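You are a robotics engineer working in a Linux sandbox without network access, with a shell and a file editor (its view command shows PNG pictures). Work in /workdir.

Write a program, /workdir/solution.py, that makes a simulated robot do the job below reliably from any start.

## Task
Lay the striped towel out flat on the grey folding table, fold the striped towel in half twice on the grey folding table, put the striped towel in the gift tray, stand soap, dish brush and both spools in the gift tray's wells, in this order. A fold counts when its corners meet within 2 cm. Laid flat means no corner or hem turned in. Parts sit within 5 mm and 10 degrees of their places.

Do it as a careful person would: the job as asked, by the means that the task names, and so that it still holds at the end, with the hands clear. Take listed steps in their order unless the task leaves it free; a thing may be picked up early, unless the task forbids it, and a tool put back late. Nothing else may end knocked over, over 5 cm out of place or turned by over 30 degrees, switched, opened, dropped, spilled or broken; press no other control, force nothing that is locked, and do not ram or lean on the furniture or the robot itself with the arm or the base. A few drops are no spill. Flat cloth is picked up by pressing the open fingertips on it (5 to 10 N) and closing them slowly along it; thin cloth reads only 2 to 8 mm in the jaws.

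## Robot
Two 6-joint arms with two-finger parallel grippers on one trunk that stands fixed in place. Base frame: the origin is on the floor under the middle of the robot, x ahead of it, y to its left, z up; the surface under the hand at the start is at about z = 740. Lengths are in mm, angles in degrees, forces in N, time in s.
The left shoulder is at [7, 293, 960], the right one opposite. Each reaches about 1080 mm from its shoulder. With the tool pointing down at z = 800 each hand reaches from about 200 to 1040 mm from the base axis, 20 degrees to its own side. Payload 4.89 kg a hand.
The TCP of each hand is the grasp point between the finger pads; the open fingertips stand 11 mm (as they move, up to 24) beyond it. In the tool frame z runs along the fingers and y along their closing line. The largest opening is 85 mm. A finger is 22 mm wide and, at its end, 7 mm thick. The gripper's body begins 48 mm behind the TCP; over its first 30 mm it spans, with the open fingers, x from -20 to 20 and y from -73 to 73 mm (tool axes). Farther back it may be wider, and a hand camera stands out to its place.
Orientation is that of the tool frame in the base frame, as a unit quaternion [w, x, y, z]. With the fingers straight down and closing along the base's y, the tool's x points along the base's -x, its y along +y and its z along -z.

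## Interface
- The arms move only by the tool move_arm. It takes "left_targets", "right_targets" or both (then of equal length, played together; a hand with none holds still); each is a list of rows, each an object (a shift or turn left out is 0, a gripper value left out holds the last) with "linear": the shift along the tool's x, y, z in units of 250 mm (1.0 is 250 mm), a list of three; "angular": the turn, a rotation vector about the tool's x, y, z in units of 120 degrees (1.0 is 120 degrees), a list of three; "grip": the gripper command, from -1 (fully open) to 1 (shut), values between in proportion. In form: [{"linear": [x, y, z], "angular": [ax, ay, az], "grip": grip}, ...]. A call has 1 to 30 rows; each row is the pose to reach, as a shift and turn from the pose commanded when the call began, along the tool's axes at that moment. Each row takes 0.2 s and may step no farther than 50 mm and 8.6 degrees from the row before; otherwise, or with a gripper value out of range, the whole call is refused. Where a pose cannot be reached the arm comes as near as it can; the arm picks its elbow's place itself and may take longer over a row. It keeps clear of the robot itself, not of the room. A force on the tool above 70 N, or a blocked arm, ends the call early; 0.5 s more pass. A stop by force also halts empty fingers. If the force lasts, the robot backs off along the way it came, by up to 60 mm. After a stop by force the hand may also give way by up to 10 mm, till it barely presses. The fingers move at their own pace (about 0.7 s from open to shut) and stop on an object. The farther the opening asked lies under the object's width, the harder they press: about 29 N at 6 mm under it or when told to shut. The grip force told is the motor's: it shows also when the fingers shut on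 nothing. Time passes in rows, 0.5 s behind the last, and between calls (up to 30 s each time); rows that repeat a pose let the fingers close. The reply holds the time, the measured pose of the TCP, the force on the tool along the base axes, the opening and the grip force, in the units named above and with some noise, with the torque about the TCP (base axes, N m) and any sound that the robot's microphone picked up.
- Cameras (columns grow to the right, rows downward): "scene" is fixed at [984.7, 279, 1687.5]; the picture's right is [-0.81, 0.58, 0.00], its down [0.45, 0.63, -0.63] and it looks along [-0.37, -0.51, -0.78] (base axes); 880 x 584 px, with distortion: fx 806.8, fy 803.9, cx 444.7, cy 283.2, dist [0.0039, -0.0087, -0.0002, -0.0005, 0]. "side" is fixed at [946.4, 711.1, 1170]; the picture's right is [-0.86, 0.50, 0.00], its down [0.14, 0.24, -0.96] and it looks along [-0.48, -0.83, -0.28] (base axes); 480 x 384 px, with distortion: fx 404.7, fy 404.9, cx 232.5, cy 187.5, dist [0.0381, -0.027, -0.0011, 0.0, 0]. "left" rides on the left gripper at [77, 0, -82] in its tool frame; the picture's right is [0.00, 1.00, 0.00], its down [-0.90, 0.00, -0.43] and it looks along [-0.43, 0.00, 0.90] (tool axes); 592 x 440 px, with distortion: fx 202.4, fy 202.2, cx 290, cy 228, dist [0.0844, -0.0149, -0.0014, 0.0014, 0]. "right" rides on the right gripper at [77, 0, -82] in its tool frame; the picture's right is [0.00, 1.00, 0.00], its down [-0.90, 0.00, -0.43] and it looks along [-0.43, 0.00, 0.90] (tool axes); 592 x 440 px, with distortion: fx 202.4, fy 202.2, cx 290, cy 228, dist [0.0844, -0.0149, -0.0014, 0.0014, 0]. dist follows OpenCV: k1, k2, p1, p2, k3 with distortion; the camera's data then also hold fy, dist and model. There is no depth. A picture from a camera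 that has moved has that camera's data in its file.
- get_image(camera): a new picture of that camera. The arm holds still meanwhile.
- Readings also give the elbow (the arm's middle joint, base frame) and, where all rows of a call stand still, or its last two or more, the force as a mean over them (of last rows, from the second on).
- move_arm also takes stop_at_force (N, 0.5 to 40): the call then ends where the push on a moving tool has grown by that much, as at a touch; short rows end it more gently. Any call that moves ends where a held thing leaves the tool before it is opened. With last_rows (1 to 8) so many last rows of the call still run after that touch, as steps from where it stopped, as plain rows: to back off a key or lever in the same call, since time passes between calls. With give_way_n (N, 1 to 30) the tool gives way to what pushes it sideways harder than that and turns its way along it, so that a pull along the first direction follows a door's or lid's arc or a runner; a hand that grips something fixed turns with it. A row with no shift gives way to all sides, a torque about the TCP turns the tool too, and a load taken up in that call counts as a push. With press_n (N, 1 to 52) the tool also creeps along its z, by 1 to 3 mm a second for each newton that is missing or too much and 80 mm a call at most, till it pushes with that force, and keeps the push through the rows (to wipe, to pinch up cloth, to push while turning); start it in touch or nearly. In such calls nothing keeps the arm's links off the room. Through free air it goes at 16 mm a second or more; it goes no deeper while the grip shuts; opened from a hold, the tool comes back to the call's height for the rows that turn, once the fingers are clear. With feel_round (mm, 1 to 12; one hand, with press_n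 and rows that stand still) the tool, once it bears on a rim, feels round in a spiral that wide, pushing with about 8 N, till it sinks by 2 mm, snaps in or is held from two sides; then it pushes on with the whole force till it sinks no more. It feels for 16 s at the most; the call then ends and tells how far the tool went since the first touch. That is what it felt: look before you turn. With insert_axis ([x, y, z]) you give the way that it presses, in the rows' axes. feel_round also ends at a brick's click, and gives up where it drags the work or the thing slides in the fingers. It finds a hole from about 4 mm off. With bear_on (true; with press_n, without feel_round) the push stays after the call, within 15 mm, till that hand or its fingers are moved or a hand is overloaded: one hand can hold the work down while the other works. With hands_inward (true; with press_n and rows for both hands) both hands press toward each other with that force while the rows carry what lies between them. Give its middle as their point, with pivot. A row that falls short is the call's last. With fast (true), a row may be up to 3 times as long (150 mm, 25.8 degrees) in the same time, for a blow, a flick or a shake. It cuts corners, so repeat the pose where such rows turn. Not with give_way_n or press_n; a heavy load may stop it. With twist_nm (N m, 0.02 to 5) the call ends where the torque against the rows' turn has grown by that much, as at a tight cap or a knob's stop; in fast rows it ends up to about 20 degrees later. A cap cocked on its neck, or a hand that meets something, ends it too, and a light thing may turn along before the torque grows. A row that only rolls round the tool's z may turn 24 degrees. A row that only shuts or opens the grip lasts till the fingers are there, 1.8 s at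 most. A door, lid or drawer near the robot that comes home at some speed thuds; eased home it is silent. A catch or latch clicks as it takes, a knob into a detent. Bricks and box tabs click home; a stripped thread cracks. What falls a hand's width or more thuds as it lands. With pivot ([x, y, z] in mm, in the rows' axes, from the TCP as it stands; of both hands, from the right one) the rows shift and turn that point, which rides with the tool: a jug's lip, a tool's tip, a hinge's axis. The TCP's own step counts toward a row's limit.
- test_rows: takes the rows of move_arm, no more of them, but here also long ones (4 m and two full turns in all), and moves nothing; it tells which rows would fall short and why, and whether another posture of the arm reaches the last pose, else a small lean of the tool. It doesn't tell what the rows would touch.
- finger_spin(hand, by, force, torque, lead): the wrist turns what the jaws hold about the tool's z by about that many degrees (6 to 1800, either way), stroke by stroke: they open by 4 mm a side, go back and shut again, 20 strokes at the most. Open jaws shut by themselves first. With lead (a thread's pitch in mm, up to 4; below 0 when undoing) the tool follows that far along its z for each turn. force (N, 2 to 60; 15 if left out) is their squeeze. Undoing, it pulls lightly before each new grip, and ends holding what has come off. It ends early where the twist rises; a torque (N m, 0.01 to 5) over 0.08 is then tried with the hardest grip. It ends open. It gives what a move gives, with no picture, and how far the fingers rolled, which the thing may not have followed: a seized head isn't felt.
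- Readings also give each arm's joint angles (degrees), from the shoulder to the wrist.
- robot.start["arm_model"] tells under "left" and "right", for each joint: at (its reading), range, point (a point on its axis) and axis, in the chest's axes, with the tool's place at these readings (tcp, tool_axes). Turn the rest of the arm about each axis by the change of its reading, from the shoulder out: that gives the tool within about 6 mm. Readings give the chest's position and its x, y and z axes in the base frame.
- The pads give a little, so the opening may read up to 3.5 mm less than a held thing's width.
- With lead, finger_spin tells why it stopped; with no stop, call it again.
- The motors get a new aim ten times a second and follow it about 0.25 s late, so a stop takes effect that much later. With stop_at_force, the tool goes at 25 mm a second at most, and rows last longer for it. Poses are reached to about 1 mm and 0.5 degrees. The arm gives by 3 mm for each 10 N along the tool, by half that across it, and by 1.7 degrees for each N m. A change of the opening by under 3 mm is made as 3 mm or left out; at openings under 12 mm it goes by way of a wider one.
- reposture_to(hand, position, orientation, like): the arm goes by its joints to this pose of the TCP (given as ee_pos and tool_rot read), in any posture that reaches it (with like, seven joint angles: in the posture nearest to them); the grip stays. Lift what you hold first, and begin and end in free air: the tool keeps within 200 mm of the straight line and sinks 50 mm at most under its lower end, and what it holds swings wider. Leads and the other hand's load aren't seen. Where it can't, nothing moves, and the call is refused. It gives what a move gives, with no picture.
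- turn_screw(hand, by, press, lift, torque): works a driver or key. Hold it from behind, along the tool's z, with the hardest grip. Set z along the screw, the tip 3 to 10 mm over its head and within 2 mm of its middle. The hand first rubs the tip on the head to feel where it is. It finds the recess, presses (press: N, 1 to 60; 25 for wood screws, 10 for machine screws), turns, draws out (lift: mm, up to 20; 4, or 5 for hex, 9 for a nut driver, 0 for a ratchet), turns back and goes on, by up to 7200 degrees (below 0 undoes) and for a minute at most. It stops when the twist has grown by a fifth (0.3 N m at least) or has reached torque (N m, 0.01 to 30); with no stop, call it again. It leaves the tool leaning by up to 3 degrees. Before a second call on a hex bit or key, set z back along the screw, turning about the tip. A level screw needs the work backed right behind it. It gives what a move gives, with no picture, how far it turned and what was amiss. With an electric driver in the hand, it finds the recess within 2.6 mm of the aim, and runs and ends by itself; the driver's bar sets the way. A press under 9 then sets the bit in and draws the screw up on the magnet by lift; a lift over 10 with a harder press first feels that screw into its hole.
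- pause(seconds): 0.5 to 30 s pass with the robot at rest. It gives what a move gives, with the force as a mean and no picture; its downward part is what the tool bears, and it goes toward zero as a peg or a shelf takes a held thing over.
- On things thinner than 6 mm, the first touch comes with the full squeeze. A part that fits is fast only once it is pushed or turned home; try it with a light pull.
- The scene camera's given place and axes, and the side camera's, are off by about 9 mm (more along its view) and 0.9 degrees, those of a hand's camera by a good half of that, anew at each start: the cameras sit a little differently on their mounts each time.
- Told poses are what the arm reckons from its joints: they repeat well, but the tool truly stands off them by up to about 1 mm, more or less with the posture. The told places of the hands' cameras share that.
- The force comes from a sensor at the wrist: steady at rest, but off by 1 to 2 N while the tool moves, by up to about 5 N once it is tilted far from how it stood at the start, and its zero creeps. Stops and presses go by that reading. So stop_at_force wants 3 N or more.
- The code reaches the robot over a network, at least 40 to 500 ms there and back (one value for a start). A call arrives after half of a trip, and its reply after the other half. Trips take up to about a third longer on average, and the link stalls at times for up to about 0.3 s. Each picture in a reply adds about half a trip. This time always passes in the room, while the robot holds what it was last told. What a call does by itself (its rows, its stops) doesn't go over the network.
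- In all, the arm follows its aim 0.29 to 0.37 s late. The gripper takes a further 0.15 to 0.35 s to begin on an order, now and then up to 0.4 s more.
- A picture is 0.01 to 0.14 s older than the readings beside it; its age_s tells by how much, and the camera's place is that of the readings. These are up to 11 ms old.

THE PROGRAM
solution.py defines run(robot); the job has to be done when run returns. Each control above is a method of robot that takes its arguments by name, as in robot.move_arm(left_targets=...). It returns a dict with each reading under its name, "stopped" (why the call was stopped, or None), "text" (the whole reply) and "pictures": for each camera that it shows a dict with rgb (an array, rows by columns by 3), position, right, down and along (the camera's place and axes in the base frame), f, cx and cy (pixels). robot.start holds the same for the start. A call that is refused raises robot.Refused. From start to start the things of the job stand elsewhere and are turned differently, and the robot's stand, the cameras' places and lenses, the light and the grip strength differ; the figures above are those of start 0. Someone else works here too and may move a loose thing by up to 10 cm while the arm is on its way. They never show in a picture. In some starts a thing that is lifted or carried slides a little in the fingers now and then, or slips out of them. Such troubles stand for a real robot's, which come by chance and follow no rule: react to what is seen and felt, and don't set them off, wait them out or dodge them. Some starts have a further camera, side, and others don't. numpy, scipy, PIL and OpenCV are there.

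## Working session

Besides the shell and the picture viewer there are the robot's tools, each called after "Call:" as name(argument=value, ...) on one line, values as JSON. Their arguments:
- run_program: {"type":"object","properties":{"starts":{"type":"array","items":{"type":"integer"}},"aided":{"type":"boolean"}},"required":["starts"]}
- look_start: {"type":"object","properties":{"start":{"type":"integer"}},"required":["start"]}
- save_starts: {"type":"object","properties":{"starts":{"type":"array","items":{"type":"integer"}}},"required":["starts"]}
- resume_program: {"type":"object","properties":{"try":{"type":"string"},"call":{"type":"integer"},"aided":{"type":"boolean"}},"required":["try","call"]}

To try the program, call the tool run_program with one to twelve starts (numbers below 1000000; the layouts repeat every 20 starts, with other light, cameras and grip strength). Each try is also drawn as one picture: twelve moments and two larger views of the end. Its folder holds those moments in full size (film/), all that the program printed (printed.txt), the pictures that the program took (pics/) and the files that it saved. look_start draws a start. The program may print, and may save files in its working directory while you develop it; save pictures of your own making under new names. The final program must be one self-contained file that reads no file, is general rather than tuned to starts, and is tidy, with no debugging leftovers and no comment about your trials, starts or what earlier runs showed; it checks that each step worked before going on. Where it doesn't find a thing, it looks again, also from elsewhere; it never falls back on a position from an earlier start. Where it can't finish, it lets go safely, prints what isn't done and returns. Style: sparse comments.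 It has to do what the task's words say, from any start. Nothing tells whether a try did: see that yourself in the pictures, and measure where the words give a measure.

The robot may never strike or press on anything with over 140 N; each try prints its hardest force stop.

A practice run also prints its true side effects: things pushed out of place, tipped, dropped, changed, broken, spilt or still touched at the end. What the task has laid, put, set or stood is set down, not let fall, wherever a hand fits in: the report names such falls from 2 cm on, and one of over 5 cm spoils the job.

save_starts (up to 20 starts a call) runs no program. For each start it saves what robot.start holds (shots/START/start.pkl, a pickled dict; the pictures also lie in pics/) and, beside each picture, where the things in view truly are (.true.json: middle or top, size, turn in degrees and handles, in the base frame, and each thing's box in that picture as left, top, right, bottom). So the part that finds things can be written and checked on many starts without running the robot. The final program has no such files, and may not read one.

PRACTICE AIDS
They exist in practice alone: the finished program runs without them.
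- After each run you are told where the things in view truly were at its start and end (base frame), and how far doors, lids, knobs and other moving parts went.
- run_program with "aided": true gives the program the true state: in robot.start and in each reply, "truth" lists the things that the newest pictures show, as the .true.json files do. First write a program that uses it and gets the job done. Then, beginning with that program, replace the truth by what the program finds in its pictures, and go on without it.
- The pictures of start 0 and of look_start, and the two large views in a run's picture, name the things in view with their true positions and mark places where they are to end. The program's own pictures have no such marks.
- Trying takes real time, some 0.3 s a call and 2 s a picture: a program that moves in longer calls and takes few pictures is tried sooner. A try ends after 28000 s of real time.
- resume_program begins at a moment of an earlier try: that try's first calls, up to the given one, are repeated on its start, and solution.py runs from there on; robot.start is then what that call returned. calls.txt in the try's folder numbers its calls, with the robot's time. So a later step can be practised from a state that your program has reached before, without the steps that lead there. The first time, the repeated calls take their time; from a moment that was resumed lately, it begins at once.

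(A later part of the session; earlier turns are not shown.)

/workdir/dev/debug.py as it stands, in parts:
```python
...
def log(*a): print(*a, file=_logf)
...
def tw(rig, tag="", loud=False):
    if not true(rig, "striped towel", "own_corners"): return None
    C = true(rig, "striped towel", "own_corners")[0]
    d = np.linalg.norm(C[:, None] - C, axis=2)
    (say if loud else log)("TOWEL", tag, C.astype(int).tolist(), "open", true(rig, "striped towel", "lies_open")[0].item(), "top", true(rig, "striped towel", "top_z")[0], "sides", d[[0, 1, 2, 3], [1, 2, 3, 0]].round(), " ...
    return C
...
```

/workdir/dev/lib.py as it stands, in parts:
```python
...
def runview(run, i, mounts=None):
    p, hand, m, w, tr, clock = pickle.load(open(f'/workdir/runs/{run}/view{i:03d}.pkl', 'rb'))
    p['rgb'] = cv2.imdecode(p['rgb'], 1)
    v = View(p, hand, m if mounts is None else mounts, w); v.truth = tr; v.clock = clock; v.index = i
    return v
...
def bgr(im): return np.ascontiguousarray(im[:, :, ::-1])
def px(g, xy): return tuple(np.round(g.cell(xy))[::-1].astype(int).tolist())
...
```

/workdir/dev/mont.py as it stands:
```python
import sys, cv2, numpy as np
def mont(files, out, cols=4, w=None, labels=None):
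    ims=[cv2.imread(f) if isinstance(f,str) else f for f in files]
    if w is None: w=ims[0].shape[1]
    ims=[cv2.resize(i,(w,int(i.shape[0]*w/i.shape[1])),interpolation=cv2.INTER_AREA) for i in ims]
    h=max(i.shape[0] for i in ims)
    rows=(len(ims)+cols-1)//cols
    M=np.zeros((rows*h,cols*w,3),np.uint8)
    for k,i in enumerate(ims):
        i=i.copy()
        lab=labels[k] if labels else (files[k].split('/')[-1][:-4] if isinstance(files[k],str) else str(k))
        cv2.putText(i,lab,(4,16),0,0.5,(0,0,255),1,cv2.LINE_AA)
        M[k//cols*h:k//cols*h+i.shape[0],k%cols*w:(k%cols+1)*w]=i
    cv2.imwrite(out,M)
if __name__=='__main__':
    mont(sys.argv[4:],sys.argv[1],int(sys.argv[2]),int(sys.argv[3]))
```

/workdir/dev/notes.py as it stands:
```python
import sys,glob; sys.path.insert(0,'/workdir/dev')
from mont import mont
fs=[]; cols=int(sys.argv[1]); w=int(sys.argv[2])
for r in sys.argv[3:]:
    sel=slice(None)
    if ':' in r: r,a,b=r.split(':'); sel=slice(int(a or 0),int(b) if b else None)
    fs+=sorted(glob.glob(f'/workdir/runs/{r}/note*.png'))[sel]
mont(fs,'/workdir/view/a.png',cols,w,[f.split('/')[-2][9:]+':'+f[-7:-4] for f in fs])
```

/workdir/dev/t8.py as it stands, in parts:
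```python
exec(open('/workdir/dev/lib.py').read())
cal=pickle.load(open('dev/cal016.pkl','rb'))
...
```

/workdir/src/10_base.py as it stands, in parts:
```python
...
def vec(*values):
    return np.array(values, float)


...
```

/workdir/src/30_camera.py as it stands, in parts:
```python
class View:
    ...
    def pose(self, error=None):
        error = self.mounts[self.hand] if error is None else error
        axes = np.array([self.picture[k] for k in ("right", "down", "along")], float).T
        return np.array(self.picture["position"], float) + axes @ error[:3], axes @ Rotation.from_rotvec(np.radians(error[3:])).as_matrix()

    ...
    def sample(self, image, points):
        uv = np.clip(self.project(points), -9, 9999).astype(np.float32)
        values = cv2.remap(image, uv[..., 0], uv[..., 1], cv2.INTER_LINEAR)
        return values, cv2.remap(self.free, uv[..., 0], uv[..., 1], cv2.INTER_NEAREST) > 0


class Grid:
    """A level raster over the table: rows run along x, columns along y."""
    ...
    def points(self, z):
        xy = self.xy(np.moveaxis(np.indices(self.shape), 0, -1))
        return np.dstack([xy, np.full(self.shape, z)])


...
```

Call:
run_program(starts=[0,1,2,3,5,7,9,12,13,16,18,19], aided=true)

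```text
start 0: the program ran to its end; ended at 497 s after 242 calls; force stops 0; side effects: none; picture: runs/019_start0/film.png
truly, at the start (base frame, mm): striped towel middle [558.0, -14.0, 760.0], its own corners [[542.0, 93.0, 741.0], [626.0, -5.0, 741.0], [462.0, -39.0, 741.0], [627.0, 32.0, 744.0]], 19% lying open; grey folding table top [688.0, 53.0, 740.0], turned -90.0 degrees; gift tray top [508.0, -312.0, 745.0], turned -90.0 degrees; round soap middle [530.0, -500.0, 757.0], turned -119.0 degrees; dish brush middle [845.0, -483.0, 771.0], turned 74.0 degrees; yarn spool middle [667.0, -540.0, 765.0], turned -45.0 degrees; yarn spool middle [865.0, -356.0, 765.0], turned -21.0 degrees; gift tray middle [542.0, -312.0, 752.0], turned -90.0 degrees
truly, at the end (base frame, mm): striped towel middle [627.0, 56.0, 749.0], its own corners [[684.0, 178.0, 744.0], [711.0, 87.0, 751.0], [601.0, 79.0, 741.0], [670.0, 160.0, 741.0]], 32% lying open; grey folding table top [688.0, 53.0, 740.0], turned -90.0 degrees; gift tray top [508.0, -312.0, 745.0], turned -90.0 degrees; round soap middle [530.0, -500.0, 757.0], turned -119.0 degrees; dish brush middle [845.0, -483.0, 771.0], turned 74.0 degrees; yarn spool middle [667.0, -540.0, 765.0], turned -45.0 degrees; yarn spool middle [865.0, -356.0, 765.0], turned -21.0 degrees; gift tray middle [542.0, -312.0, 752.0], turned -90.0 degrees; yellow baby jumper middle [878.0, 429.0, 765.0], its own corners (two of the hem, then the upper outer ends) [[836.0, 500.0, 742.0], [943.0, 319.0, 745.0], [929.0, 458.0, 744.0], [920.0, 457.0, 741.0]], the middle of its top edge [915.0, 486.0, 755.0], 21% lying open
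truly, parts that move: right window handle turns from 0 (shut) to 90 (open) degrees: 0 at the start, 0 to 0 on the way, 0 at the end
TOWEL FLAT 427 [[702, 260, 744], [678, -118, 741], [438, -125, 741], [441, 259, 742]] open 0.96 top 751.0 sides [379. 240. 384. 261.] diag [467. 445.]
460 FOLD1 01 [21. 14.] 32 [5. 2.] 03 [265.   0.] 12 [249. -12.] top 752.0
497 FOLD2 01 [-27.  91.] 32 [69. 81.] 03 [14. 18.] 12 [110.   8.] top 777.0

start 1: the program ran to its end; ended at 610 s after 295 calls; force stops 0; side effects: none; picture: runs/019_start1/film.png
truly, at the start (base frame, mm): striped towel middle [583.0, 37.0, 765.0], its own corners [[544.0, 165.0, 741.0], [637.0, 73.0, 741.0], [491.0, -15.0, 760.0], [664.0, 56.0, 741.0]], 21% lying open; grey folding table top [738.0, 103.0, 740.0], turned -90.0 degrees; gift tray top [558.0, -262.0, 745.0], turned -90.0 degrees; round soap middle [782.0, -384.0, 757.0], turned -3.0 degrees; dish brush middle [697.0, -489.0, 771.0], turned 167.0 degrees; yarn spool middle [510.0, -518.0, 765.0], turned 41.0 degrees; yarn spool middle [568.0, -479.0, 765.0], turned 11.0 degrees; gift tray middle [592.0, -262.0, 752.0], turned -90.0 degrees
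truly, at the end (base frame, mm): striped towel middle [470.0, 137.0, 747.0], its own corners [[451.0, 356.0, 759.0], [599.0, 65.0, 741.0], [424.0, -80.0, 766.0], [570.0, 199.0, 741.0]], 41% lying open; grey folding table top [738.0, 103.0, 740.0], turned -90.0 degrees; gift tray top [558.0, -262.0, 745.0], turned -90.0 degrees; round soap middle [782.0, -384.0, 757.0], turned -3.0 degrees; dish brush middle [697.0, -489.0, 771.0], turned 167.0 degrees; yarn spool middle [510.0, -518.0, 765.0], turned 41.0 degrees; yarn spool middle [568.0, -479.0, 765.0], turned 11.0 degrees; gift tray middle [592.0, -262.0, 752.0], turned -90.0 degrees; folded baby jumper middle [574.0, 651.0, 777.0], turned -89.0 degrees; folded baby jumper middle [578.0, 655.0, 752.0], turned -91.0 degrees
the towel could not be laid flat

start 2: the program ran to its end; ended at 273 s after 126 calls; force stops 0; side effects: none; picture: runs/019_start2/film.png
truly, at the start (base frame, mm): striped towel middle [537.0, 15.0, 762.0], its own corners [[460.0, 127.0, 741.0], [566.0, 61.0, 741.0], [478.0, -38.0, 756.0], [626.0, 54.0, 742.0]], 22% lying open; grey folding table top [688.0, 53.0, 740.0], turned -90.0 degrees; gift tray top [508.0, -312.0, 745.0], turned -90.0 degrees; round soap middle [749.0, -568.0, 757.0], turned 105.0 degrees; dish brush middle [601.0, -586.0, 771.0], turned -84.0 degrees; yarn spool middle [527.0, -500.0, 765.0], turned -33.0 degrees; yarn spool middle [894.0, -323.0, 765.0], turned -30.0 degrees; gift tray middle [542.0, -312.0, 752.0], turned -90.0 degrees
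truly, at the end (base frame, mm): striped towel middle [609.0, 79.0, 744.0], its own corners [[663.0, 175.0, 741.0], [671.0, 170.0, 741.0], [678.0, 174.0, 741.0], [674.0, 170.0, 759.0]], 27% lying open; grey folding table top [688.0, 53.0, 740.0], turned -90.0 degrees; gift tray top [508.0, -312.0, 745.0], turned -90.0 degrees; round soap middle [749.0, -568.0, 757.0], turned 105.0 degrees; dish brush middle [601.0, -586.0, 771.0], turned -84.0 degrees; yarn spool middle [527.0, -500.0, 765.0], turned -33.0 degrees; yarn spool middle [894.0, -323.0, 765.0], turned -30.0 degrees; gift tray middle [542.0, -312.0, 752.0], turned -90.0 degrees; yellow baby jumper middle [878.0, 429.0, 765.0], its own corners (two of the hem, then the upper outer ends) [[836.0, 500.0, 742.0], [943.0, 319.0, 745.0], [929.0, 458.0, 744.0], [920.0, 457.0, 741.0]], the middle of its top edge [915.0, 486.0, 755.0], 21% lying open
TOWEL FLAT 194 [[427, 271, 746], [432, -124, 741], [695, -118, 741], [687, 272, 747]] open 0.99 top 748.0 sides [395. 263. 390. 260.] diag [472. 471.]
234 FOLD1 01 [-3.  2.] 32 [-3.  2.] 03 [-263.    3.] 12 [-263.    3.] top 754.0
272 FOLD2 01 [-8.  5.] 32 [-4. -4.] 03 [-11.   5.] 12 [-7. -4.] top 759.0

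start 3: the program ran to its end; ended at 364 s after 182 calls; force stops 0; side effects: none; picture: runs/019_start3/film.png
truly, at the start (base frame, mm): striped towel middle [665.0, 2.0, 764.0], its own corners [[622.0, 120.0, 741.0], [712.0, 42.0, 741.0], [582.0, -105.0, 763.0], [713.0, 42.0, 743.0]], 25% lying open; grey folding table top [788.0, 103.0, 740.0], turned -90.0 degrees; gift tray top [608.0, -262.0, 745.0], turned -90.0 degrees; round soap middle [809.0, -458.0, 757.0], turned 72.0 degrees; dish brush middle [586.0, -489.0, 771.0], turned -163.0 degrees; yarn spool middle [507.0, -483.0, 765.0], turned -162.0 degrees; yarn spool middle [728.0, -487.0, 765.0], turned -148.0 degrees; gift tray middle [642.0, -262.0, 752.0], turned -90.0 degrees
truly, at the end (base frame, mm): striped towel middle [646.0, 127.0, 745.0], its own corners [[725.0, 216.0, 743.0], [710.0, 218.0, 751.0], [702.0, 224.0, 746.0], [696.0, 219.0, 753.0]], 27% lying open; grey folding table top [788.0, 103.0, 740.0], turned -90.0 degrees; gift tray top [608.0, -262.0, 745.0], turned -90.0 degrees; round soap middle [809.0, -458.0, 757.0], turned 72.0 degrees; dish brush middle [586.0, -489.0, 771.0], turned -163.0 degrees; yarn spool middle [507.0, -483.0, 765.0], turned -162.0 degrees; yarn spool middle [728.0, -487.0, 765.0], turned -148.0 degrees; gift tray middle [642.0, -262.0, 752.0], turned -90.0 degrees
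TOWEL FLAT 295 [[765, -72, 745], [760, 315, 741], [495, 317, 741], [507, -76, 744]] open 0.98 top 750.0 sides [387. 265. 393. 258.] diag [474. 466.]
330 FOLD1 01 [8. 0.] 32 [7. 0.] 03 [264.  -2.] 12 [263.  -2.] top 751.0
364 FOLD2 01 [15. -2.] 32 [-6. -5.] 03 [29. -3.] 12 [ 8. -6.] top 759.0

start 5: the program ran to its end; ended at 193 s after 95 calls; force stops 0; side effects: none; picture: runs/019_start5/film.png
truly, at the start (base frame, mm): striped towel middle [613.0, 53.0, 764.0], its own corners [[554.0, 149.0, 741.0], [664.0, 82.0, 741.0], [523.0, -2.0, 741.0], [615.0, 147.0, 763.0]], 19% lying open; grey folding table top [738.0, 103.0, 740.0], turned -90.0 degrees; gift tray top [558.0, -262.0, 745.0], turned -90.0 degrees; round soap middle [822.0, -435.0, 757.0], turned 140.0 degrees; dish brush middle [583.0, -441.0, 771.0], turned -10.0 degrees; yarn spool middle [517.0, -545.0, 765.0], turned -147.0 degrees; yarn spool middle [750.0, -428.0, 765.0], turned -102.0 degrees; gift tray middle [592.0, -262.0, 752.0], turned -90.0 degrees
truly, at the end (base frame, mm): striped towel middle [613.0, 125.0, 746.0], its own corners [[684.0, 221.0, 748.0], [690.0, 208.0, 742.0], [685.0, 213.0, 741.0], [664.0, 220.0, 742.0]], 26% lying open; grey folding table top [738.0, 103.0, 740.0], turned -90.0 degrees; gift tray top [558.0, -262.0, 745.0], turned -90.0 degrees; round soap middle [822.0, -435.0, 757.0], turned 140.0 degrees; dish brush middle [583.0, -441.0, 771.0], turned -10.0 degrees; yarn spool middle [517.0, -545.0, 765.0], turned -147.0 degrees; yarn spool middle [750.0, -428.0, 765.0], turned -102.0 degrees; gift tray middle [592.0, -262.0, 752.0], turned -90.0 degrees
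truly, parts that move: right window handle turns from 0 (shut) to 90 (open) degrees: 0 at the start, 0 to 0 on the way, 0 at the end
TOWEL FLAT 126 [[725, 325, 744], [715, -64, 744], [453, -69, 741], [461, 323, 741]] open 0.97 top 750.0 sides [389. 262. 392. 264.] diag [479. 463.]
156 FOLD1 01 [10.  5.] 32 [11.  0.] 03 [264.   0.] 12 [265.  -5.] top 751.0
193 FOLD2 01 [-6. 13.] 32 [-21.   7.] 03 [20.  1.] 12 [ 5. -5.] top 772.0

start 7: the program ran to its end; ended at 468 s after 256 calls; force stops 0; side effects: none; picture: runs/019_start7/film.png
truly, at the start (base frame, mm): striped towel middle [447.0, 17.0, 761.0], its own corners [[352.0, 93.0, 741.0], [469.0, 75.0, 741.0], [401.0, -38.0, 755.0], [473.0, 103.0, 742.0]], 24% lying open; grey folding table top [638.0, 53.0, 740.0], turned -90.0 degrees; gift tray top [458.0, -312.0, 745.0], turned -90.0 degrees; round soap middle [598.0, -587.0, 757.0], turned -42.0 degrees; dish brush middle [496.0, -564.0, 771.0], turned 122.0 degrees; yarn spool middle [387.0, -500.0, 765.0], turned -5.0 degrees; yarn spool middle [768.0, -408.0, 765.0], turned 103.0 degrees; gift tray middle [492.0, -312.0, 752.0], turned -90.0 degrees
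truly, at the end (base frame, mm): striped towel middle [566.0, 58.0, 743.0], its own corners [[700.0, -135.0, 741.0], [695.0, 249.0, 745.0], [435.0, 248.0, 750.0], [446.0, -124.0, 744.0]], 94% lying open; grey folding table top [638.0, 53.0, 740.0], turned -90.0 degrees; gift tray top [458.0, -312.0, 745.0], turned -90.0 degrees; round soap middle [598.0, -587.0, 757.0], turned -42.0 degrees; dish brush middle [496.0, -564.0, 771.0], turned 122.0 degrees; yarn spool middle [387.0, -500.0, 765.0], turned -5.0 degrees; yarn spool middle [768.0, -408.0, 765.0], turned 103.0 degrees; yellow baby jumper middle [828.0, 429.0, 765.0], its own corners (two of the hem, then the upper outer ends) [[786.0, 500.0, 742.0], [893.0, 319.0, 745.0], [879.0, 458.0, 744.0], [870.0, 457.0, 741.0]], the middle of its top edge [865.0, 486.0, 755.0], 21% lying open; gift tray middle [492.0, -312.0, 752.0], turned -90.0 degrees; folded baby jumper middle [473.0, 605.0, 802.0], turned -90.0 degrees; folded baby jumper middle [474.0, 601.0, 777.0], turned -89.0 degrees; folded baby jumper middle [478.0, 605.0, 752.0], turned -91.0 degrees
truly, parts that move: right window handle turns from 0 (shut) to 90 (open) degrees: 0 at the start, 0 to 0 on the way, 0 at the end
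the towel could not be laid flat

start 9: the program ran to its end; ended at 238 s after 129 calls; force stops 0; side effects: none; picture: runs/019_start9/film.png
truly, at the start (base frame, mm): striped towel middle [579.0, -21.0, 762.0], its own corners [[502.0, 84.0, 741.0], [603.0, 45.0, 741.0], [506.0, -117.0, 747.0], [662.0, 24.0, 741.0]], 23% lying open; grey folding table top [738.0, 103.0, 740.0], turned -90.0 degrees; gift tray top [558.0, -262.0, 745.0], turned -90.0 degrees; round soap middle [860.0, -472.0, 757.0], turned 157.0 degrees; dish brush middle [774.0, -472.0, 771.0], turned 66.0 degrees; yarn spool middle [621.0, -457.0, 765.0], turned -164.0 degrees; yarn spool middle [425.0, -507.0, 765.0], turned -87.0 degrees; gift tray middle [592.0, -262.0, 752.0], turned -90.0 degrees
truly, at the end (base frame, mm): striped towel middle [609.0, 129.0, 744.0], its own corners [[665.0, 226.0, 741.0], [671.0, 222.0, 741.0], [684.0, 219.0, 746.0], [673.0, 218.0, 750.0]], 27% lying open; grey folding table top [738.0, 103.0, 740.0], turned -90.0 degrees; gift tray top [558.0, -262.0, 745.0], turned -90.0 degrees; round soap middle [860.0, -472.0, 757.0], turned 157.0 degrees; dish brush middle [774.0, -472.0, 771.0], turned 66.0 degrees; yarn spool middle [621.0, -457.0, 765.0], turned -164.0 degrees; yarn spool middle [425.0, -507.0, 765.0], turned -87.0 degrees; gift tray middle [592.0, -262.0, 752.0], turned -90.0 degrees
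TOWEL FLAT 164 [[449, 320, 741], [461, -74, 747], [725, -68, 741], [714, 320, 743]] open 0.99 top 749.0 sides [394. 264. 388. 265.] diag [476. 468.]
202 FOLD1 01 [-4.  1.] 32 [-6.  3.] 03 [-264.    0.] 12 [-266.    2.] top 753.0
238 FOLD2 01 [-6.  4.] 32 [-11.  -1.] 03 [-8.  8.] 12 [-13.   3.] top 757.0

start 12: the program ran to its end; ended at 258 s after 138 calls; force stops 0; side effects: none; picture: runs/019_start12/film.png
truly, at the start (base frame, mm): striped towel middle [501.0, -56.0, 761.0], its own corners [[408.0, 29.0, 741.0], [539.0, 2.0, 741.0], [439.0, -143.0, 742.0], [522.0, 18.0, 744.0]], 22% lying open; grey folding table top [738.0, 53.0, 740.0], turned -90.0 degrees; gift tray top [558.0, -312.0, 745.0], turned -90.0 degrees; round soap middle [745.0, -512.0, 757.0], turned -103.0 degrees; dish brush middle [447.0, -489.0, 771.0], turned 93.0 degrees; yarn spool middle [525.0, -550.0, 765.0], turned -8.0 degrees; yarn spool middle [859.0, -541.0, 765.0], turned -146.0 degrees; gift tray middle [592.0, -312.0, 752.0], turned -90.0 degrees
truly, at the end (base frame, mm): striped towel middle [610.0, 79.0, 744.0], its own corners [[660.0, 173.0, 741.0], [666.0, 166.0, 741.0], [676.0, 182.0, 741.0], [666.0, 177.0, 760.0]], 28% lying open; grey folding table top [738.0, 53.0, 740.0], turned -90.0 degrees; gift tray top [558.0, -312.0, 745.0], turned -90.0 degrees; round soap middle [745.0, -512.0, 757.0], turned -103.0 degrees; dish brush middle [447.0, -489.0, 771.0], turned 93.0 degrees; yarn spool middle [525.0, -550.0, 765.0], turned -8.0 degrees; yarn spool middle [859.0, -541.0, 765.0], turned -146.0 degrees; gift tray middle [592.0, -312.0, 752.0], turned -90.0 degrees
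TOWEL FLAT 188 [[455, 280, 743], [454, -114, 742], [715, -116, 748], [710, 267, 753]] open 0.98 top 753.0 sides [394. 261. 383. 256.] diag [474. 459.]
223 FOLD1 01 [-7.  1.] 32 [-14.  -2.] 03 [-256.    7.] 12 [-263.    4.] top 761.0
258 FOLD2 01 [-6.  7.] 32 [-10.  -5.] 03 [-6. -4.] 12 [-10. -16.] top 760.0

start 13: the program ran to its end; ended at 527 s after 266 calls; force stops 0; side effects: none; picture: runs/019_start13/film.png
truly, at the start (base frame, mm): striped towel middle [611.0, -18.0, 767.0], its own corners [[547.0, 82.0, 741.0], [664.0, 14.0, 741.0], [549.0, -84.0, 741.0], [647.0, 41.0, 747.0]], 18% lying open; grey folding table top [738.0, 3.0, 740.0], turned -90.0 degrees; gift tray top [558.0, -362.0, 745.0], turned -90.0 degrees; round soap middle [837.0, -449.0, 757.0], turned -93.0 degrees; dish brush middle [895.0, -533.0, 771.0], turned 164.0 degrees; yarn spool middle [729.0, -585.0, 765.0], turned -127.0 degrees; yarn spool middle [602.0, -597.0, 765.0], turned 14.0 degrees; gift tray middle [592.0, -362.0, 752.0], turned -90.0 degrees
truly, at the end (base frame, mm): striped towel middle [614.0, 31.0, 747.0], its own corners [[671.0, 121.0, 755.0], [659.0, 123.0, 741.0], [676.0, 129.0, 761.0], [686.0, 119.0, 755.0]], 27% lying open; grey folding table top [738.0, 3.0, 740.0], turned -90.0 degrees; gift tray top [558.0, -362.0, 745.0], turned -90.0 degrees; round soap middle [837.0, -449.0, 757.0], turned -93.0 degrees; dish brush middle [895.0, -533.0, 771.0], turned 164.0 degrees; yarn spool middle [729.0, -585.0, 765.0], turned -127.0 degrees; yarn spool middle [602.0, -597.0, 765.0], turned 14.0 degrees; gift tray middle [592.0, -362.0, 752.0], turned -90.0 degrees
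TOWEL FLAT 458 [[447, -176, 745], [459, 217, 744], [724, 213, 743], [709, -172, 744]] open 0.97 top 750.0 sides [393. 265. 385. 262.] diag [478. 462.]
490 FOLD1 01 [-10.   0.] 32 [-8. -3.] 03 [-265.    3.] 12 [-263.    0.] top 753.0
527 FOLD2 01 [12. -2.] 32 [ 10. -10.] 03 [-15.   2.] 12 [-17.  -6.] top 762.0

start 16: the program ran to its end; ended at 429 s after 213 calls; force stops 0; side effects: none; picture: runs/019_start16/film.png
truly, at the start (base frame, mm): striped towel middle [380.0, 97.0, 761.0], its own corners [[328.0, 194.0, 742.0], [419.0, 141.0, 741.0], [303.0, -19.0, 763.0], [408.0, 165.0, 758.0]], 24% lying open; grey folding table top [588.0, 103.0, 740.0], turned -90.0 degrees; gift tray top [408.0, -262.0, 745.0], turned -90.0 degrees; round soap middle [725.0, -488.0, 757.0], turned -135.0 degrees; dish brush middle [344.0, -446.0, 771.0], turned 128.0 degrees; yarn spool middle [679.0, -410.0, 765.0], turned -119.0 degrees; yarn spool middle [515.0, -479.0, 765.0], turned -159.0 degrees; gift tray middle [442.0, -262.0, 752.0], turned -90.0 degrees
truly, at the end (base frame, mm): striped towel middle [616.0, 119.0, 746.0], its own corners [[674.0, 219.0, 741.0], [690.0, 188.0, 741.0], [708.0, 184.0, 743.0], [677.0, 213.0, 743.0]], 28% lying open; grey folding table top [588.0, 103.0, 740.0], turned -90.0 degrees; gift tray top [408.0, -262.0, 745.0], turned -90.0 degrees; round soap middle [725.0, -488.0, 757.0], turned -135.0 degrees; dish brush middle [344.0, -446.0, 771.0], turned 128.0 degrees; yarn spool middle [679.0, -410.0, 765.0], turned -119.0 degrees; yarn spool middle [515.0, -479.0, 765.0], turned -159.0 degrees; yellow baby jumper middle [778.0, 479.0, 765.0], its own corners (two of the hem, then the upper outer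 ends) [[737.0, 550.0, 742.0], [844.0, 368.0, 745.0], [829.0, 508.0, 744.0], [821.0, 507.0, 741.0]], the middle of its top edge [815.0, 535.0, 755.0], 21% lying open; gift tray middle [442.0, -262.0, 752.0], turned -90.0 degrees
TOWEL FLAT 355 [[422, 321, 742], [429, -73, 741], [689, -73, 741], [688, 313, 741]] open 0.98 top 749.0 sides [394. 260. 386. 266.] diag [476. 465.]
393 FOLD1 01 [-7.  3.] 32 [-5.  0.] 03 [-267.    5.] 12 [-265.    2.] top 754.0
429 FOLD2 01 [-16.  31.] 32 [-31.  29.] 03 [-3.  6.] 12 [-18.   4.] top 764.0

start 18: the program ran to its end; ended at 562 s after 283 calls; force stops 0; side effects: none; picture: runs/019_start18/film.png
truly, at the start (base frame, mm): striped towel middle [563.0, 39.0, 761.0], its own corners [[528.0, 158.0, 741.0], [626.0, 87.0, 741.0], [493.0, 8.0, 746.0], [642.0, 60.0, 745.0]], 23% lying open; grey folding table top [738.0, 53.0, 740.0], turned -90.0 degrees; gift tray top [558.0, -312.0, 745.0], turned -90.0 degrees; round soap middle [610.0, -582.0, 757.0], turned 8.0 degrees; dish brush middle [551.0, -494.0, 771.0], turned -170.0 degrees; yarn spool middle [421.0, -390.0, 765.0], turned -70.0 degrees; yarn spool middle [762.0, -531.0, 765.0], turned 59.0 degrees; gift tray middle [592.0, -312.0, 752.0], turned -90.0 degrees
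truly, at the end (base frame, mm): striped towel middle [627.0, 60.0, 750.0], its own corners [[733.0, 104.0, 741.0], [674.0, 163.0, 746.0], [660.0, 167.0, 742.0], [620.0, 99.0, 741.0]], 30% lying open; grey folding table top [738.0, 53.0, 740.0], turned -90.0 degrees; gift tray top [558.0, -312.0, 745.0], turned -90.0 degrees; round soap middle [610.0, -582.0, 757.0], turned 8.0 degrees; dish brush middle [551.0, -494.0, 771.0], turned -170.0 degrees; yarn spool middle [421.0, -390.0, 765.0], turned -70.0 degrees; yarn spool middle [762.0, -531.0, 765.0], turned 59.0 degrees; gift tray middle [592.0, -312.0, 752.0], turned -90.0 degrees; yellow baby jumper middle [928.0, 429.0, 765.0], its own corners (two of the hem, then the upper outer ends) [[887.0, 500.0, 742.0], [994.0, 318.0, 745.0], [979.0, 458.0, 744.0], [971.0, 457.0, 741.0]], the middle of its top edge [965.0, 485.0, 755.0], 21% lying open
truly, parts that move: right window handle turns from 0 (shut) to 90 (open) degrees: 0 at the start, 0 to 0 on the way, 0 at the end
TOWEL FLAT 495 [[726, -121, 743], [725, 272, 742], [460, 272, 741], [462, -116, 745]] open 0.98 top 750.0 sides [393. 265. 388. 264.] diag [475. 469.]
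528 FOLD1 01 [ 6. -3.] 32 [ 6. -3.] 03 [264.  -1.] 12 [264.  -1.] top 753.0
562 FOLD2 01 [ 59. -59.] 32 [-40. -68.] 03 [113.   5.] 12 [14. -4.] top 777.0

start 19: the program ran to its end; ended at 270 s after 148 calls; force stops 0; side effects: none; picture: runs/019_start19/film.png
truly, at the start (base frame, mm): striped towel middle [452.0, 37.0, 768.0], its own corners [[454.0, 162.0, 741.0], [524.0, 59.0, 741.0], [373.0, 9.0, 742.0], [501.0, 83.0, 768.0]], 19% lying open; grey folding table top [638.0, 53.0, 740.0], turned -90.0 degrees; gift tray top [458.0, -312.0, 745.0], turned -90.0 degrees; round soap middle [720.0, -322.0, 757.0], turned 5.0 degrees; dish brush middle [431.0, -585.0, 771.0], turned -59.0 degrees; yarn spool middle [496.0, -473.0, 765.0], turned -112.0 degrees; yarn spool middle [581.0, -494.0, 765.0], turned 9.0 degrees; gift tray middle [492.0, -312.0, 752.0], turned -90.0 degrees
truly, at the end (base frame, mm): striped towel middle [613.0, 82.0, 746.0], its own corners [[673.0, 177.0, 752.0], [680.0, 168.0, 744.0], [683.0, 180.0, 742.0], [645.0, 167.0, 741.0]], 26% lying open; grey folding table top [638.0, 53.0, 740.0], turned -90.0 degrees; gift tray top [458.0, -312.0, 745.0], turned -90.0 degrees; round soap middle [720.0, -322.0, 757.0], turned 5.0 degrees; dish brush middle [431.0, -585.0, 771.0], turned -59.0 degrees; yarn spool middle [496.0, -473.0, 765.0], turned -112.0 degrees; yarn spool middle [581.0, -494.0, 765.0], turned 9.0 degrees; gift tray middle [492.0, -312.0, 752.0], turned -90.0 degrees; yellow baby jumper middle [828.0, 429.0, 765.0], its own corners (two of the hem, then the upper outer ends) [[786.0, 500.0, 742.0], [893.0, 319.0, 745.0], [879.0, 458.0, 744.0], [870.0, 457.0, 741.0]], the middle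 of its top edge [865.0, 486.0, 755.0], 21% lying open
TOWEL FLAT 202 [[705, 275, 747], [691, -115, 743], [435, -108, 745], [447, 273, 752]] open 0.96 top 752.0 sides [390. 256. 381. 258.] diag [469. 458.]
237 FOLD1 01 [5. 3.] 32 [14. -1.] 03 [257.   2.] 12 [266.  -2.] top 758.0
270 FOLD2 01 [-7.  9.] 32 [-38. -13.] 03 [28. 10.] 12 [ -3. -12.] top 768.0
```

```bash
cd /workdir; cat > dev/lays.py <<'E'
import sys,re,glob,numpy as np,json
np.set_printoptions(suppress=True,precision=0,linewidth=200)
for r in sorted(glob.glob(f'/workdir/runs/{sys.argv[1]}_start*')):
    L=[l for l in open(r+'/log.txt') if l.startswith('TOWEL')]
    out=[]; span=None
    for l in L:
        m=re.match(r'TOWEL (\d+)s (.*?) (\[\[.*\]\]) open ([\d.]+)',l)
        if not m: continue
        tag=m[2]; C=np.array(json.loads(m[3]),float)
        if tag.startswith('span'): span=tag[5:]; held=np.argsort(-C[:,2])[:2]
        if tag.startswith('trailing'): out.append('H')
        if tag.startswith('sheet'): out[-1]+='*'
        if tag.startswith('flatten') and not tag.startswith('flatten 0'):
            d=np.linalg.norm(C[:,None]-C,axis=2); s=d[[0,1,2,3],[1,2,3,0]]-(392,263,392,263)
            if span and float(m[4])>0.9:
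                h=0 if set(held)=={0,1} else 2
                out.append('%s(h%.0f t%.0f s%.0f,%.0f)'%(span,s[h],s[2-h],s[1],s[3]))
            else: out.append('%s:%s'%(span,m[4]))
            span=None
    print(r.split('_')[-1],' '.join(out))
E
python3 dev/lays.py 019; echo; python3 dev/lays.py 018; python3 dev/notes.py 7 257 019_start1 019_start7
```

```text
start0 H 372:0.45 H 394:0.6 240:0.37 H 378:0.5 286:0.46 215:0.47 H 376:0.45 287(h-13 t-8 s-23,-2)*
start1 H 380:0.49 270(h-13 t-8 s-5,-6)* 285(h-8 t-3 s-0,-10)* 286(h-6 t-2 s-9,-6)* 286(h-2 t-2 s1,-24)* H 328:0.51 H 359:0.53 284:0.84 300(h-7 t-9 s-1,-1)* 287(h1 t-3 s-30,1)* 303(h-4 t-1 s-10,1)* H
start12 H 299:0.61 327(h-7 t-10 s-8,-8)* 286(h2 t-9 s-2,-7)*
start13 H 348:0.42 H 397:0.53 284:0.81 301(h-2 t-13 s-42,0) 286(h-3 t-5 s-29,-32) 289(h-17 t-9 s-29,-12) H 400:0.51 270:0.9 286(h-7 t-11 s-4,-4)* 300(h1 t-7 s2,-1)*
start16 H 388:0.51 285:0.5 200:0.37 H 388:0.55 244:0.63 246(h-12 t-3 s-6,-5)* 286(h2 t-6 s-3,3)*
start18 H 318:0.55 280:0.58 288:0.58 314:0.56 H 331:0.59 H 400:0.34 H 419:0.49 257:0.87 257(h2 t-17 s1,-1)* 286(h1 t-4 s2,1)*
start19 H 388:0.46 271(h-2 t-18 s-2,-34) 286(h-12 t-6 s-12,-14)* 285(h-2 t-11 s-7,-5)*
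start2 H 298:0.6 286(h1 t-9 s-10,-3)* 286(h3 t-2 s0,-3)*
start3 H 335:0.4 H 400:0.54 259(h-16 t-2 s-10,-16) 285(h-13 t-6 s-6,-5)* 285(h-2 t-6 s0,-28) 286(h1 t-5 s2,-5)*
start5 H 369:0.55 286(h-3 t0 s-1,1)*
start7 H 375:0.45 None:0.45 234:0.86 286(h3 t-34 s1,3)* 285(h-2 t-15 s-2,-25) None:0.21 H 336:0.38 286:0.85 229:0.88 286(h-6 t-22 s-19,-10)* 271(h-18 t-16 s-6,-20)
start9 H 394:0.6 260(h-14 t0 s0,-45) 285(h2 t-4 s1,2)*

start0 H None:0.38 H 364:0.54 229:0.69 229:0.69 286(h-13 t-9 s5,-63) 285(h-33 t-4 s1,-28)* 273(h-66 t-2 s-24,-24)* H
start12 H 363:0.54 299:0.47 H 402:0.52 255:0.8 285(h1 t-5 s0,-1)*
start13 H 314:0.55 300(h-4 t0 s-13,-10) 286(h-30 t-4 s-5,-19)* 286(h-23 t1 s-7,-11)*
start16 H 416:0.55 271:0.88 257(h-125 t-7 s-3,-32) 200:0.81 213:0.82 H 315:0.89 285(h-13 t-54 s-9,-39)
start19 H 308:0.51 H 284:0.76 286(h3 t-5 s-4,-3)*
start3 H 335:0.5 272:0.49 H 300:0.82 286(h-9 t0 s-13,-5)* 286(h3 t-12 s-5,-9)*
start4 H 363:0.47 271:0.87 272:0.9 271(h-17 t-13 s-39,-12) 286(h-18 t-5 s-20,-8) 286(h-1 t-2 s-2,-7)*
start9 H 394:0.58 268:0.4 H None:0.33 H 314:0.66 285(h-6 t-1 s-2,-15)*
```

View /workdir/view/a.png

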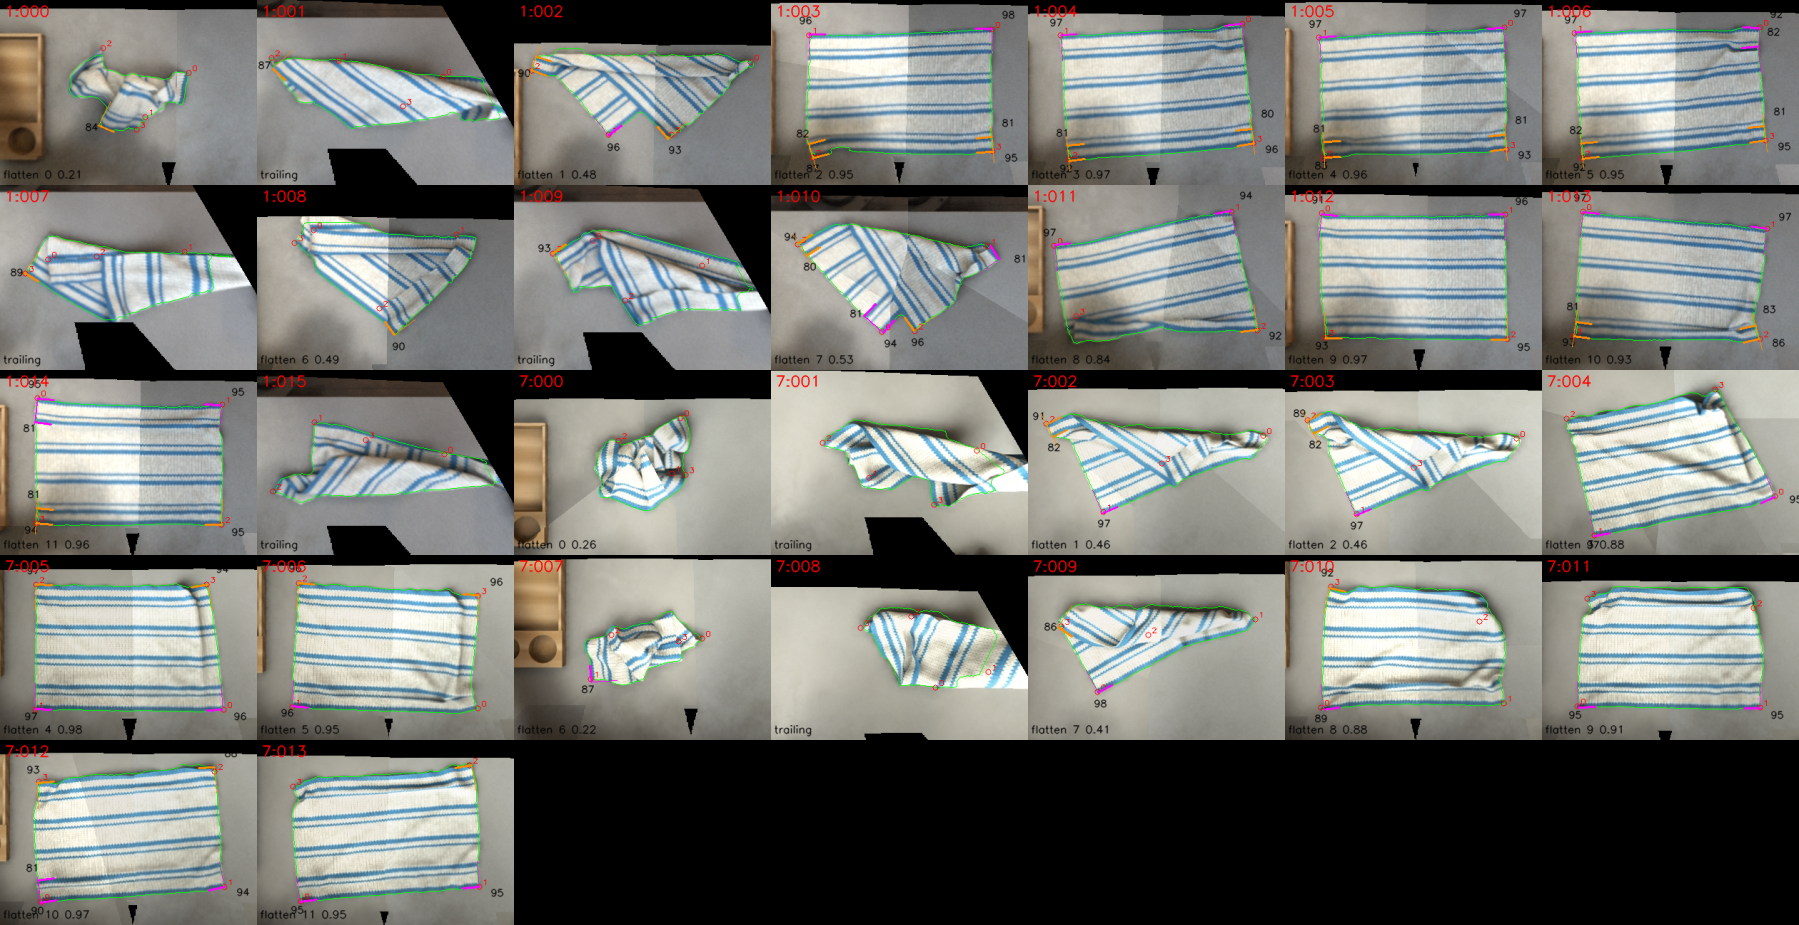

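```bash
cd /workdir; cat > dev/folds.py <<'E'
exec(open('/workdir/dev/lib.py').read())
import re
ims=[]
for r in sys.argv[3:]:
    n=len(glob.glob(f'/workdir/runs/{r}/view*.pkl')); 
    for back in map(int,sys.argv[2].split(',')):
        vs=[runview(r,n-back-2),runview(r,n-back-1)]
        C=[np.array(o['own_corners']) for o in vs[0].truth if o['name']=='striped towel'][0]; m=[np.array(o['centre']) for o in vs[0].truth if o['name']=='striped towel'][0]
        g=Grid(m,vec(110 if back==0 else 150,130),0.8); P=g.points(745); v=max(vs,key=lambda v:v.pose()[0][1])
        im=bgr(v.sample(v.rgb,P)[0])
        for k,p in enumerate(C): cv2.circle(im,px(g,p),3,(0,0,255),1); cv2.putText(im,str(k),tuple(np.add(px(g,p),(5,-3)).tolist()),0,0.4,(0,0,255))
        cv2.putText(im,r[4:],(3,14),0,0.5,(0,0,255)); ims.append(im)
c=int(sys.argv[1]); H=max(i.shape[0] for i in ims); ims=[np.pad(i,((0,H-i.shape[0]),(0,0),(0,0))) for i in ims]; ims+=[ims[0]*0]*(-len(ims)%c)
cv2.imwrite('/workdir/view/a.png',np.vstack([np.hstack(ims[i:i+c]) for i in range(0,len(ims),c)]))
E
python3 dev/folds.py 5 0 019_start{0,2,3,5,9,12,13,16,18,19}; for s in 2 3 5 16 18 19; do echo == $s; grep -A40 FOLD1 runs/019_start$s/log.txt | grep -E "press_n|hanging|laid" | cut -c1-200 | sed -E 's/ open.*//'; done
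```

```text
== 2
  [244.4|10.6s] {'hold': 7, 'press_n': 12} None l p[562.2 170.3 761.6] y-91 l[ 0. -0.] f[-1.1  0.6 11.8] w54.8 r p[559.9  22.5 761.2] y89 l[-0. -0.] f[-1.9 -1.5 11.1] w54.4
  [252.2|29.3s] {'press_n': 12} None l p[561.1 170.  765.8] y-91 l[-0. -0.] f[-0.9 -1.5 12.7] w4.8 r p[559.9  22.6 765.3] y89 l[-1. -0.] f[-1.5 -1.6 12.1] w4.4
TOWEL 256s hanging [[723, 174, 763], [728, 171, 763], [742, 177, 757], [761, 175, 763]]
TOWEL 260s laid [[663, 175, 741], [671, 170, 741], [678, 173, 741], [674, 170, 757]]
== 3
  [338.2|5.2s] {'hold': 7, 'press_n': 12} None l p[636.4 219.8 762.8] y-91 l[-0. -0.] f[-2.3 -0.5 11.2] w55.6 r p[635.3  71.3 761.8] y90 l[-0. -0.] f[-0.4 -1.1 11.1] w55.6
  [345.9|20.2s] {'press_n': 12} None l p[636.7 219.5 767.2] y-91 l[-0. -0.] f[ 0.9 -1.   9.8] w11.5 r p[635.1  71.9 765.7] y90 l[-0.  0.] f[-0.3 -0.3 11.9] w4.8
TOWEL 350s hanging [[781, 211, 741], [800, 216, 759], [775, 219, 753], [779, 219, 758]]
TOWEL 353s laid [[725, 215, 743], [710, 217, 751], [702, 223, 746], [696, 219, 753]]
== 5
  [165.6|5.7s] {'hold': 7, 'press_n': 12} None l p[583.6 220.6 762.1] y-90 l[-0. -0.] f[-2.6  1.1 10.7] w55.3 r p[582.3  73.6 762.5] y90 l[-0.  0.] f[-2.2 -2.6 12.5] w55.3
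  [174.4|44.5s] {'press_n': 12} None l p[584.1 221.1 766.8] y-91 l[-0.  0.] f[-1.   0.2 12. ] w8.8 r p[582.8  74.  766.7] y90 l[-0. -0.] f[-1.2  0.1 12. ] w4.8
TOWEL 178s hanging [[751, 218, 751], [741, 205, 742], [729, 212, 743], [732, 217, 760]]
TOWEL 181s laid [[684, 221, 748], [690, 207, 742], [684, 213, 741], [664, 220, 742]]
== 16
  [402.7|10.9s] {'hold': 7, 'press_n': 12} None l p[559.6 220.  761.9] y-90 l[-0. -0.] f[-1.6  1.4 12.8] w54.1 r p[558.2  72.7 762.1] y89 l[-0. -1.] f[-0.3 -0.9 12.3] w52.0
  [408.0|23.7s] {'press_n': 12} None l p[559.9 219.7 766.2] y-90 l[-0.  0.] f[-1.4 -1.9 12.1] w9.5 r p[558.6  72.6 765.7] y89 l[-0. -0.] f[ 0.4 -0.5 11.9] w3.7
TOWEL 412s hanging [[714, 218, 752], [695, 183, 741], [715, 191, 741], [765, 212, 755]]
TOWEL 415s laid [[674, 219, 741], [690, 188, 741], [708, 184, 743], [676, 213, 743]]
== 18
  [537.9|6.0s] {'hold': 7, 'press_n': 12} None l p[592.8 168.7 762. ] y-90 l[ 0. -0.] f[-1.7  1.4 12. ] w55.5 r p[592.4  21.2 761.8] y90 l[-0. -0.] f[ 0.6 -0.8 11.6] w55.5
  [542.1|12.6s] {'press_n': 12} None l p[592.2 168.4 766.6] y-90 l[-0. -0.] f[-1.6 -0.4 11.8] w10.5 r p[592.5  21.6 766.7] y90 l[-0. -0.] f[-1.3  1.  12.6] w9.6
TOWEL 546s hanging [[740, 114, 741], [765, 166, 763], [704, 167, 750], [654, 104, 741]]
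TOWEL 549s laid [[732, 104, 741], [674, 163, 747], [660, 167, 743], [620, 99, 741]]
== 19
  [245.8|7.0s] {'hold': 7, 'press_n': 12} None l p[563.3 170.1 761.8] y-90 l[0. 0.] f[-1.2  2.5 12.2] w55.2 r p[563.6  21.2 761.5] y90 l[0. 0.] f[-2.6 -2.2 12.6] w55.2
  [249.7|14.3s] {'press_n': 12} None l p[564.3 169.5 766.8] y-90 l[-0.  0.] f[ 1.5 -0.7 12.1] w7.7 r p[564.   21.7 766. ] y90 l[-0. -0.] f[-0.4 -0.9 13. ] w7.9
TOWEL 254s hanging [[755, 177, 760], [744, 166, 749], [740, 177, 743], [721, 173, 767]]
TOWEL 257s laid [[673, 177, 751], [680, 168, 744], [682, 179, 742], [645, 167, 741]]
```

View /workdir/view/a.png

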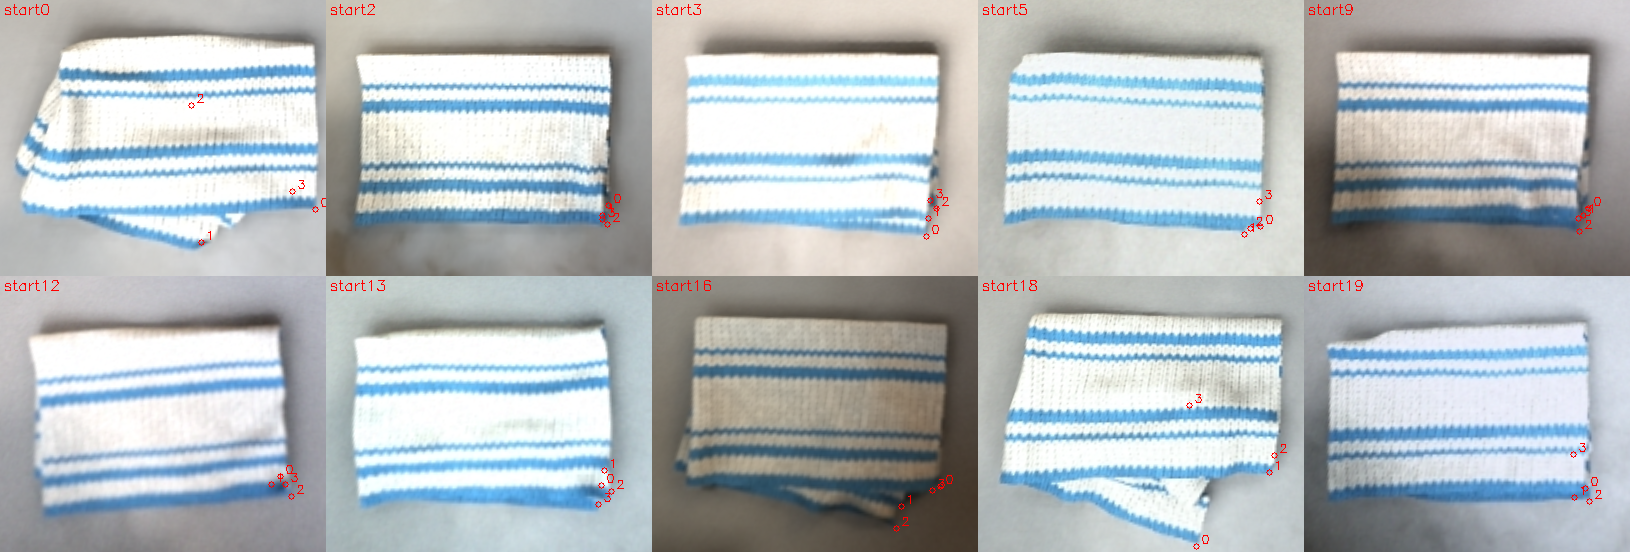

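```bash
cd /workdir; for s in 0 2 3 5 9 12 13 16 18 19; do echo -n "$s: "; grep -A40 FOLD1 runs/019_start$s/log.txt | grep -E "\{'press_n': 12|'pace': 25|'pace': 22" | grep -oE " w[0-9.]+" | tr -d '\n'; echo -n "   fold1:";  grep -B25 "s FOLD1\|TOWEL FOLD1" runs/019_start$s/log.txt | grep -E "\{'press_n': 8|'pace': 25|'pace': 22" | grep -oE " w[0-9.]+" | tr -d '\n'; grep -A40 FOLD1 runs/019_start$s/log.txt | grep pinched | sed -E 's/.*pinched//; s/open.*top/top/; s/sides.*//'; done; grep -n "" runs/019_start19/calls.txt | sed -n '128,140p' | cut -c1-140;  grep -n "" runs/019_start5/calls.txt | sed -n '78,86p' | cut -c1-100; grep -E "FOLD1" runs/019_start{5,19,18,2}/printed.txt
```

```text
0:  w9.5 w4.8 w9.2 w4.4 w9.2 w4.1   fold1: w2.7 w2.4 w2.7 w2.4 w2.4 w2.4 [[673, 196, 751], [657, 182, 743], [444, 190, 741], [452, 189, 745]] top 759.0 
2:  w4.8 w4.4 w4.4 w4.4 w4.4 w4.4   fold1: w2.3 w2.3 w2.3 w2.3 w2.3 w2.3 [[455, 194, 749], [457, 192, 743], [670, 192, 741], [667, 193, 748]] top 768.0 
3:  w11.5 w4.8 w11.1 w4.0 w11.1 w4.0   fold1: w2.7 w2.7 w2.7 w2.7 w2.7 w2.7 [[752, 238, 741], [745, 238, 743], [525, 241, 743], [531, 242, 741]] top 767.0 
5:  w8.8 w4.8 w3.2 w4.1 w3.2 w4.1   fold1: w2.4 w2.4 w2.4 w2.4 w2.4 w2.4 [[702, 241, 744], [696, 236, 741], [466, 242, 741], [479, 242, 743]] top 767.0 
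9:  w3.7 w3.9 w3.7 w3.9 w3.7 w3.9   fold1: w2.3 w2.3 w2.3 w2.3 w2.3 w2.3 [[482, 245, 743], [486, 244, 741], [705, 238, 746], [696, 241, 747]] top 769.0 
12:  w5.9 w9.2 w5.3 w3.5 w4.0 w3.5   fold1: w2.9 w2.4 w2.9 w2.4 w2.9 w2.4 [[475, 194, 745], [480, 192, 741], [691, 194, 741], [679, 191, 758]] top 768.0 
13:  w6.2 w8.2 w3.5 w3.5 w3.5 w3.5   fold1: w2.3 w2.3 w2.3 w2.3 w2.3 w2.0 [[471, 184, 741], [482, 183, 747], [702, 186, 743], [698, 182, 741]] top 763.0 
16:  w9.5 w3.7 w8.2 w3.7 w2.7 w3.7   fold1: w3.1 w2.7 w2.7 w2.7 w2.7 w2.7 [[447, 243, 746], [450, 239, 744], [671, 241, 746], [664, 241, 745]] top 768.0 
18:  w10.5 w9.6 w9.6 w6.9 w9.9 w7.2   fold1: w2.7 w2.7 w2.7 w2.7 w2.7 w2.7 [[695, 196, 741], [688, 196, 743], [478, 192, 744], [482, 191, 741]] top 765.0 
19:  w7.7 w7.9 w3.1 w4.8 w3.1 w4.1   fold1: w2.4 w2.4 w2.4 w2.4 w2.4 w2.4 [[675, 193, 748], [673, 190, 741], [446, 192, 741], [462, 190, 757]] top 766.0 
128:128 230.6 s move_arm
129:129 231.7 s move_arm
130:130 235.2 s move_arm
131:131 235.3 s get_image
132:132 235.4 s get_image
133:133 237.3 s move_arm
134:134 237.3 s get_image
135:135 237.4 s get_image
136:136 242.5 s move_arm
137:137 243.6 s move_arm
138:138 245.8 s move_arm
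139:139 249.7 s move_arm
140:140 253.8 s move_arm
78:78 151.7 s move_arm
79:79 152.9 s move_arm
80:80 156.3 s move_arm
81:81 156.4 s get_image
82:82 156.7 s get_image
83:83 162.0 s move_arm
84:84 163.2 s move_arm
85:85 165.6 s move_arm
86:86 174.4 s move_arm
runs/019_start5/printed.txt:156 FOLD1 01 [10.  5.] 32 [11.  0.] 03 [264.   0.] 12 [265.  -5.] top 751.0
runs/019_start19/printed.txt:237 FOLD1 01 [5. 3.] 32 [14. -1.] 03 [257.   2.] 12 [266.  -2.] top 758.0
runs/019_start18/printed.txt:528 FOLD1 01 [ 6. -3.] 32 [ 6. -3.] 03 [264.  -1.] 12 [264.  -1.] top 753.0
runs/019_start2/printed.txt:234 FOLD1 01 [-3.  2.] 32 [-3.  2.] 03 [-263.    3.] 12 [-263.    3.] top 754.0
```

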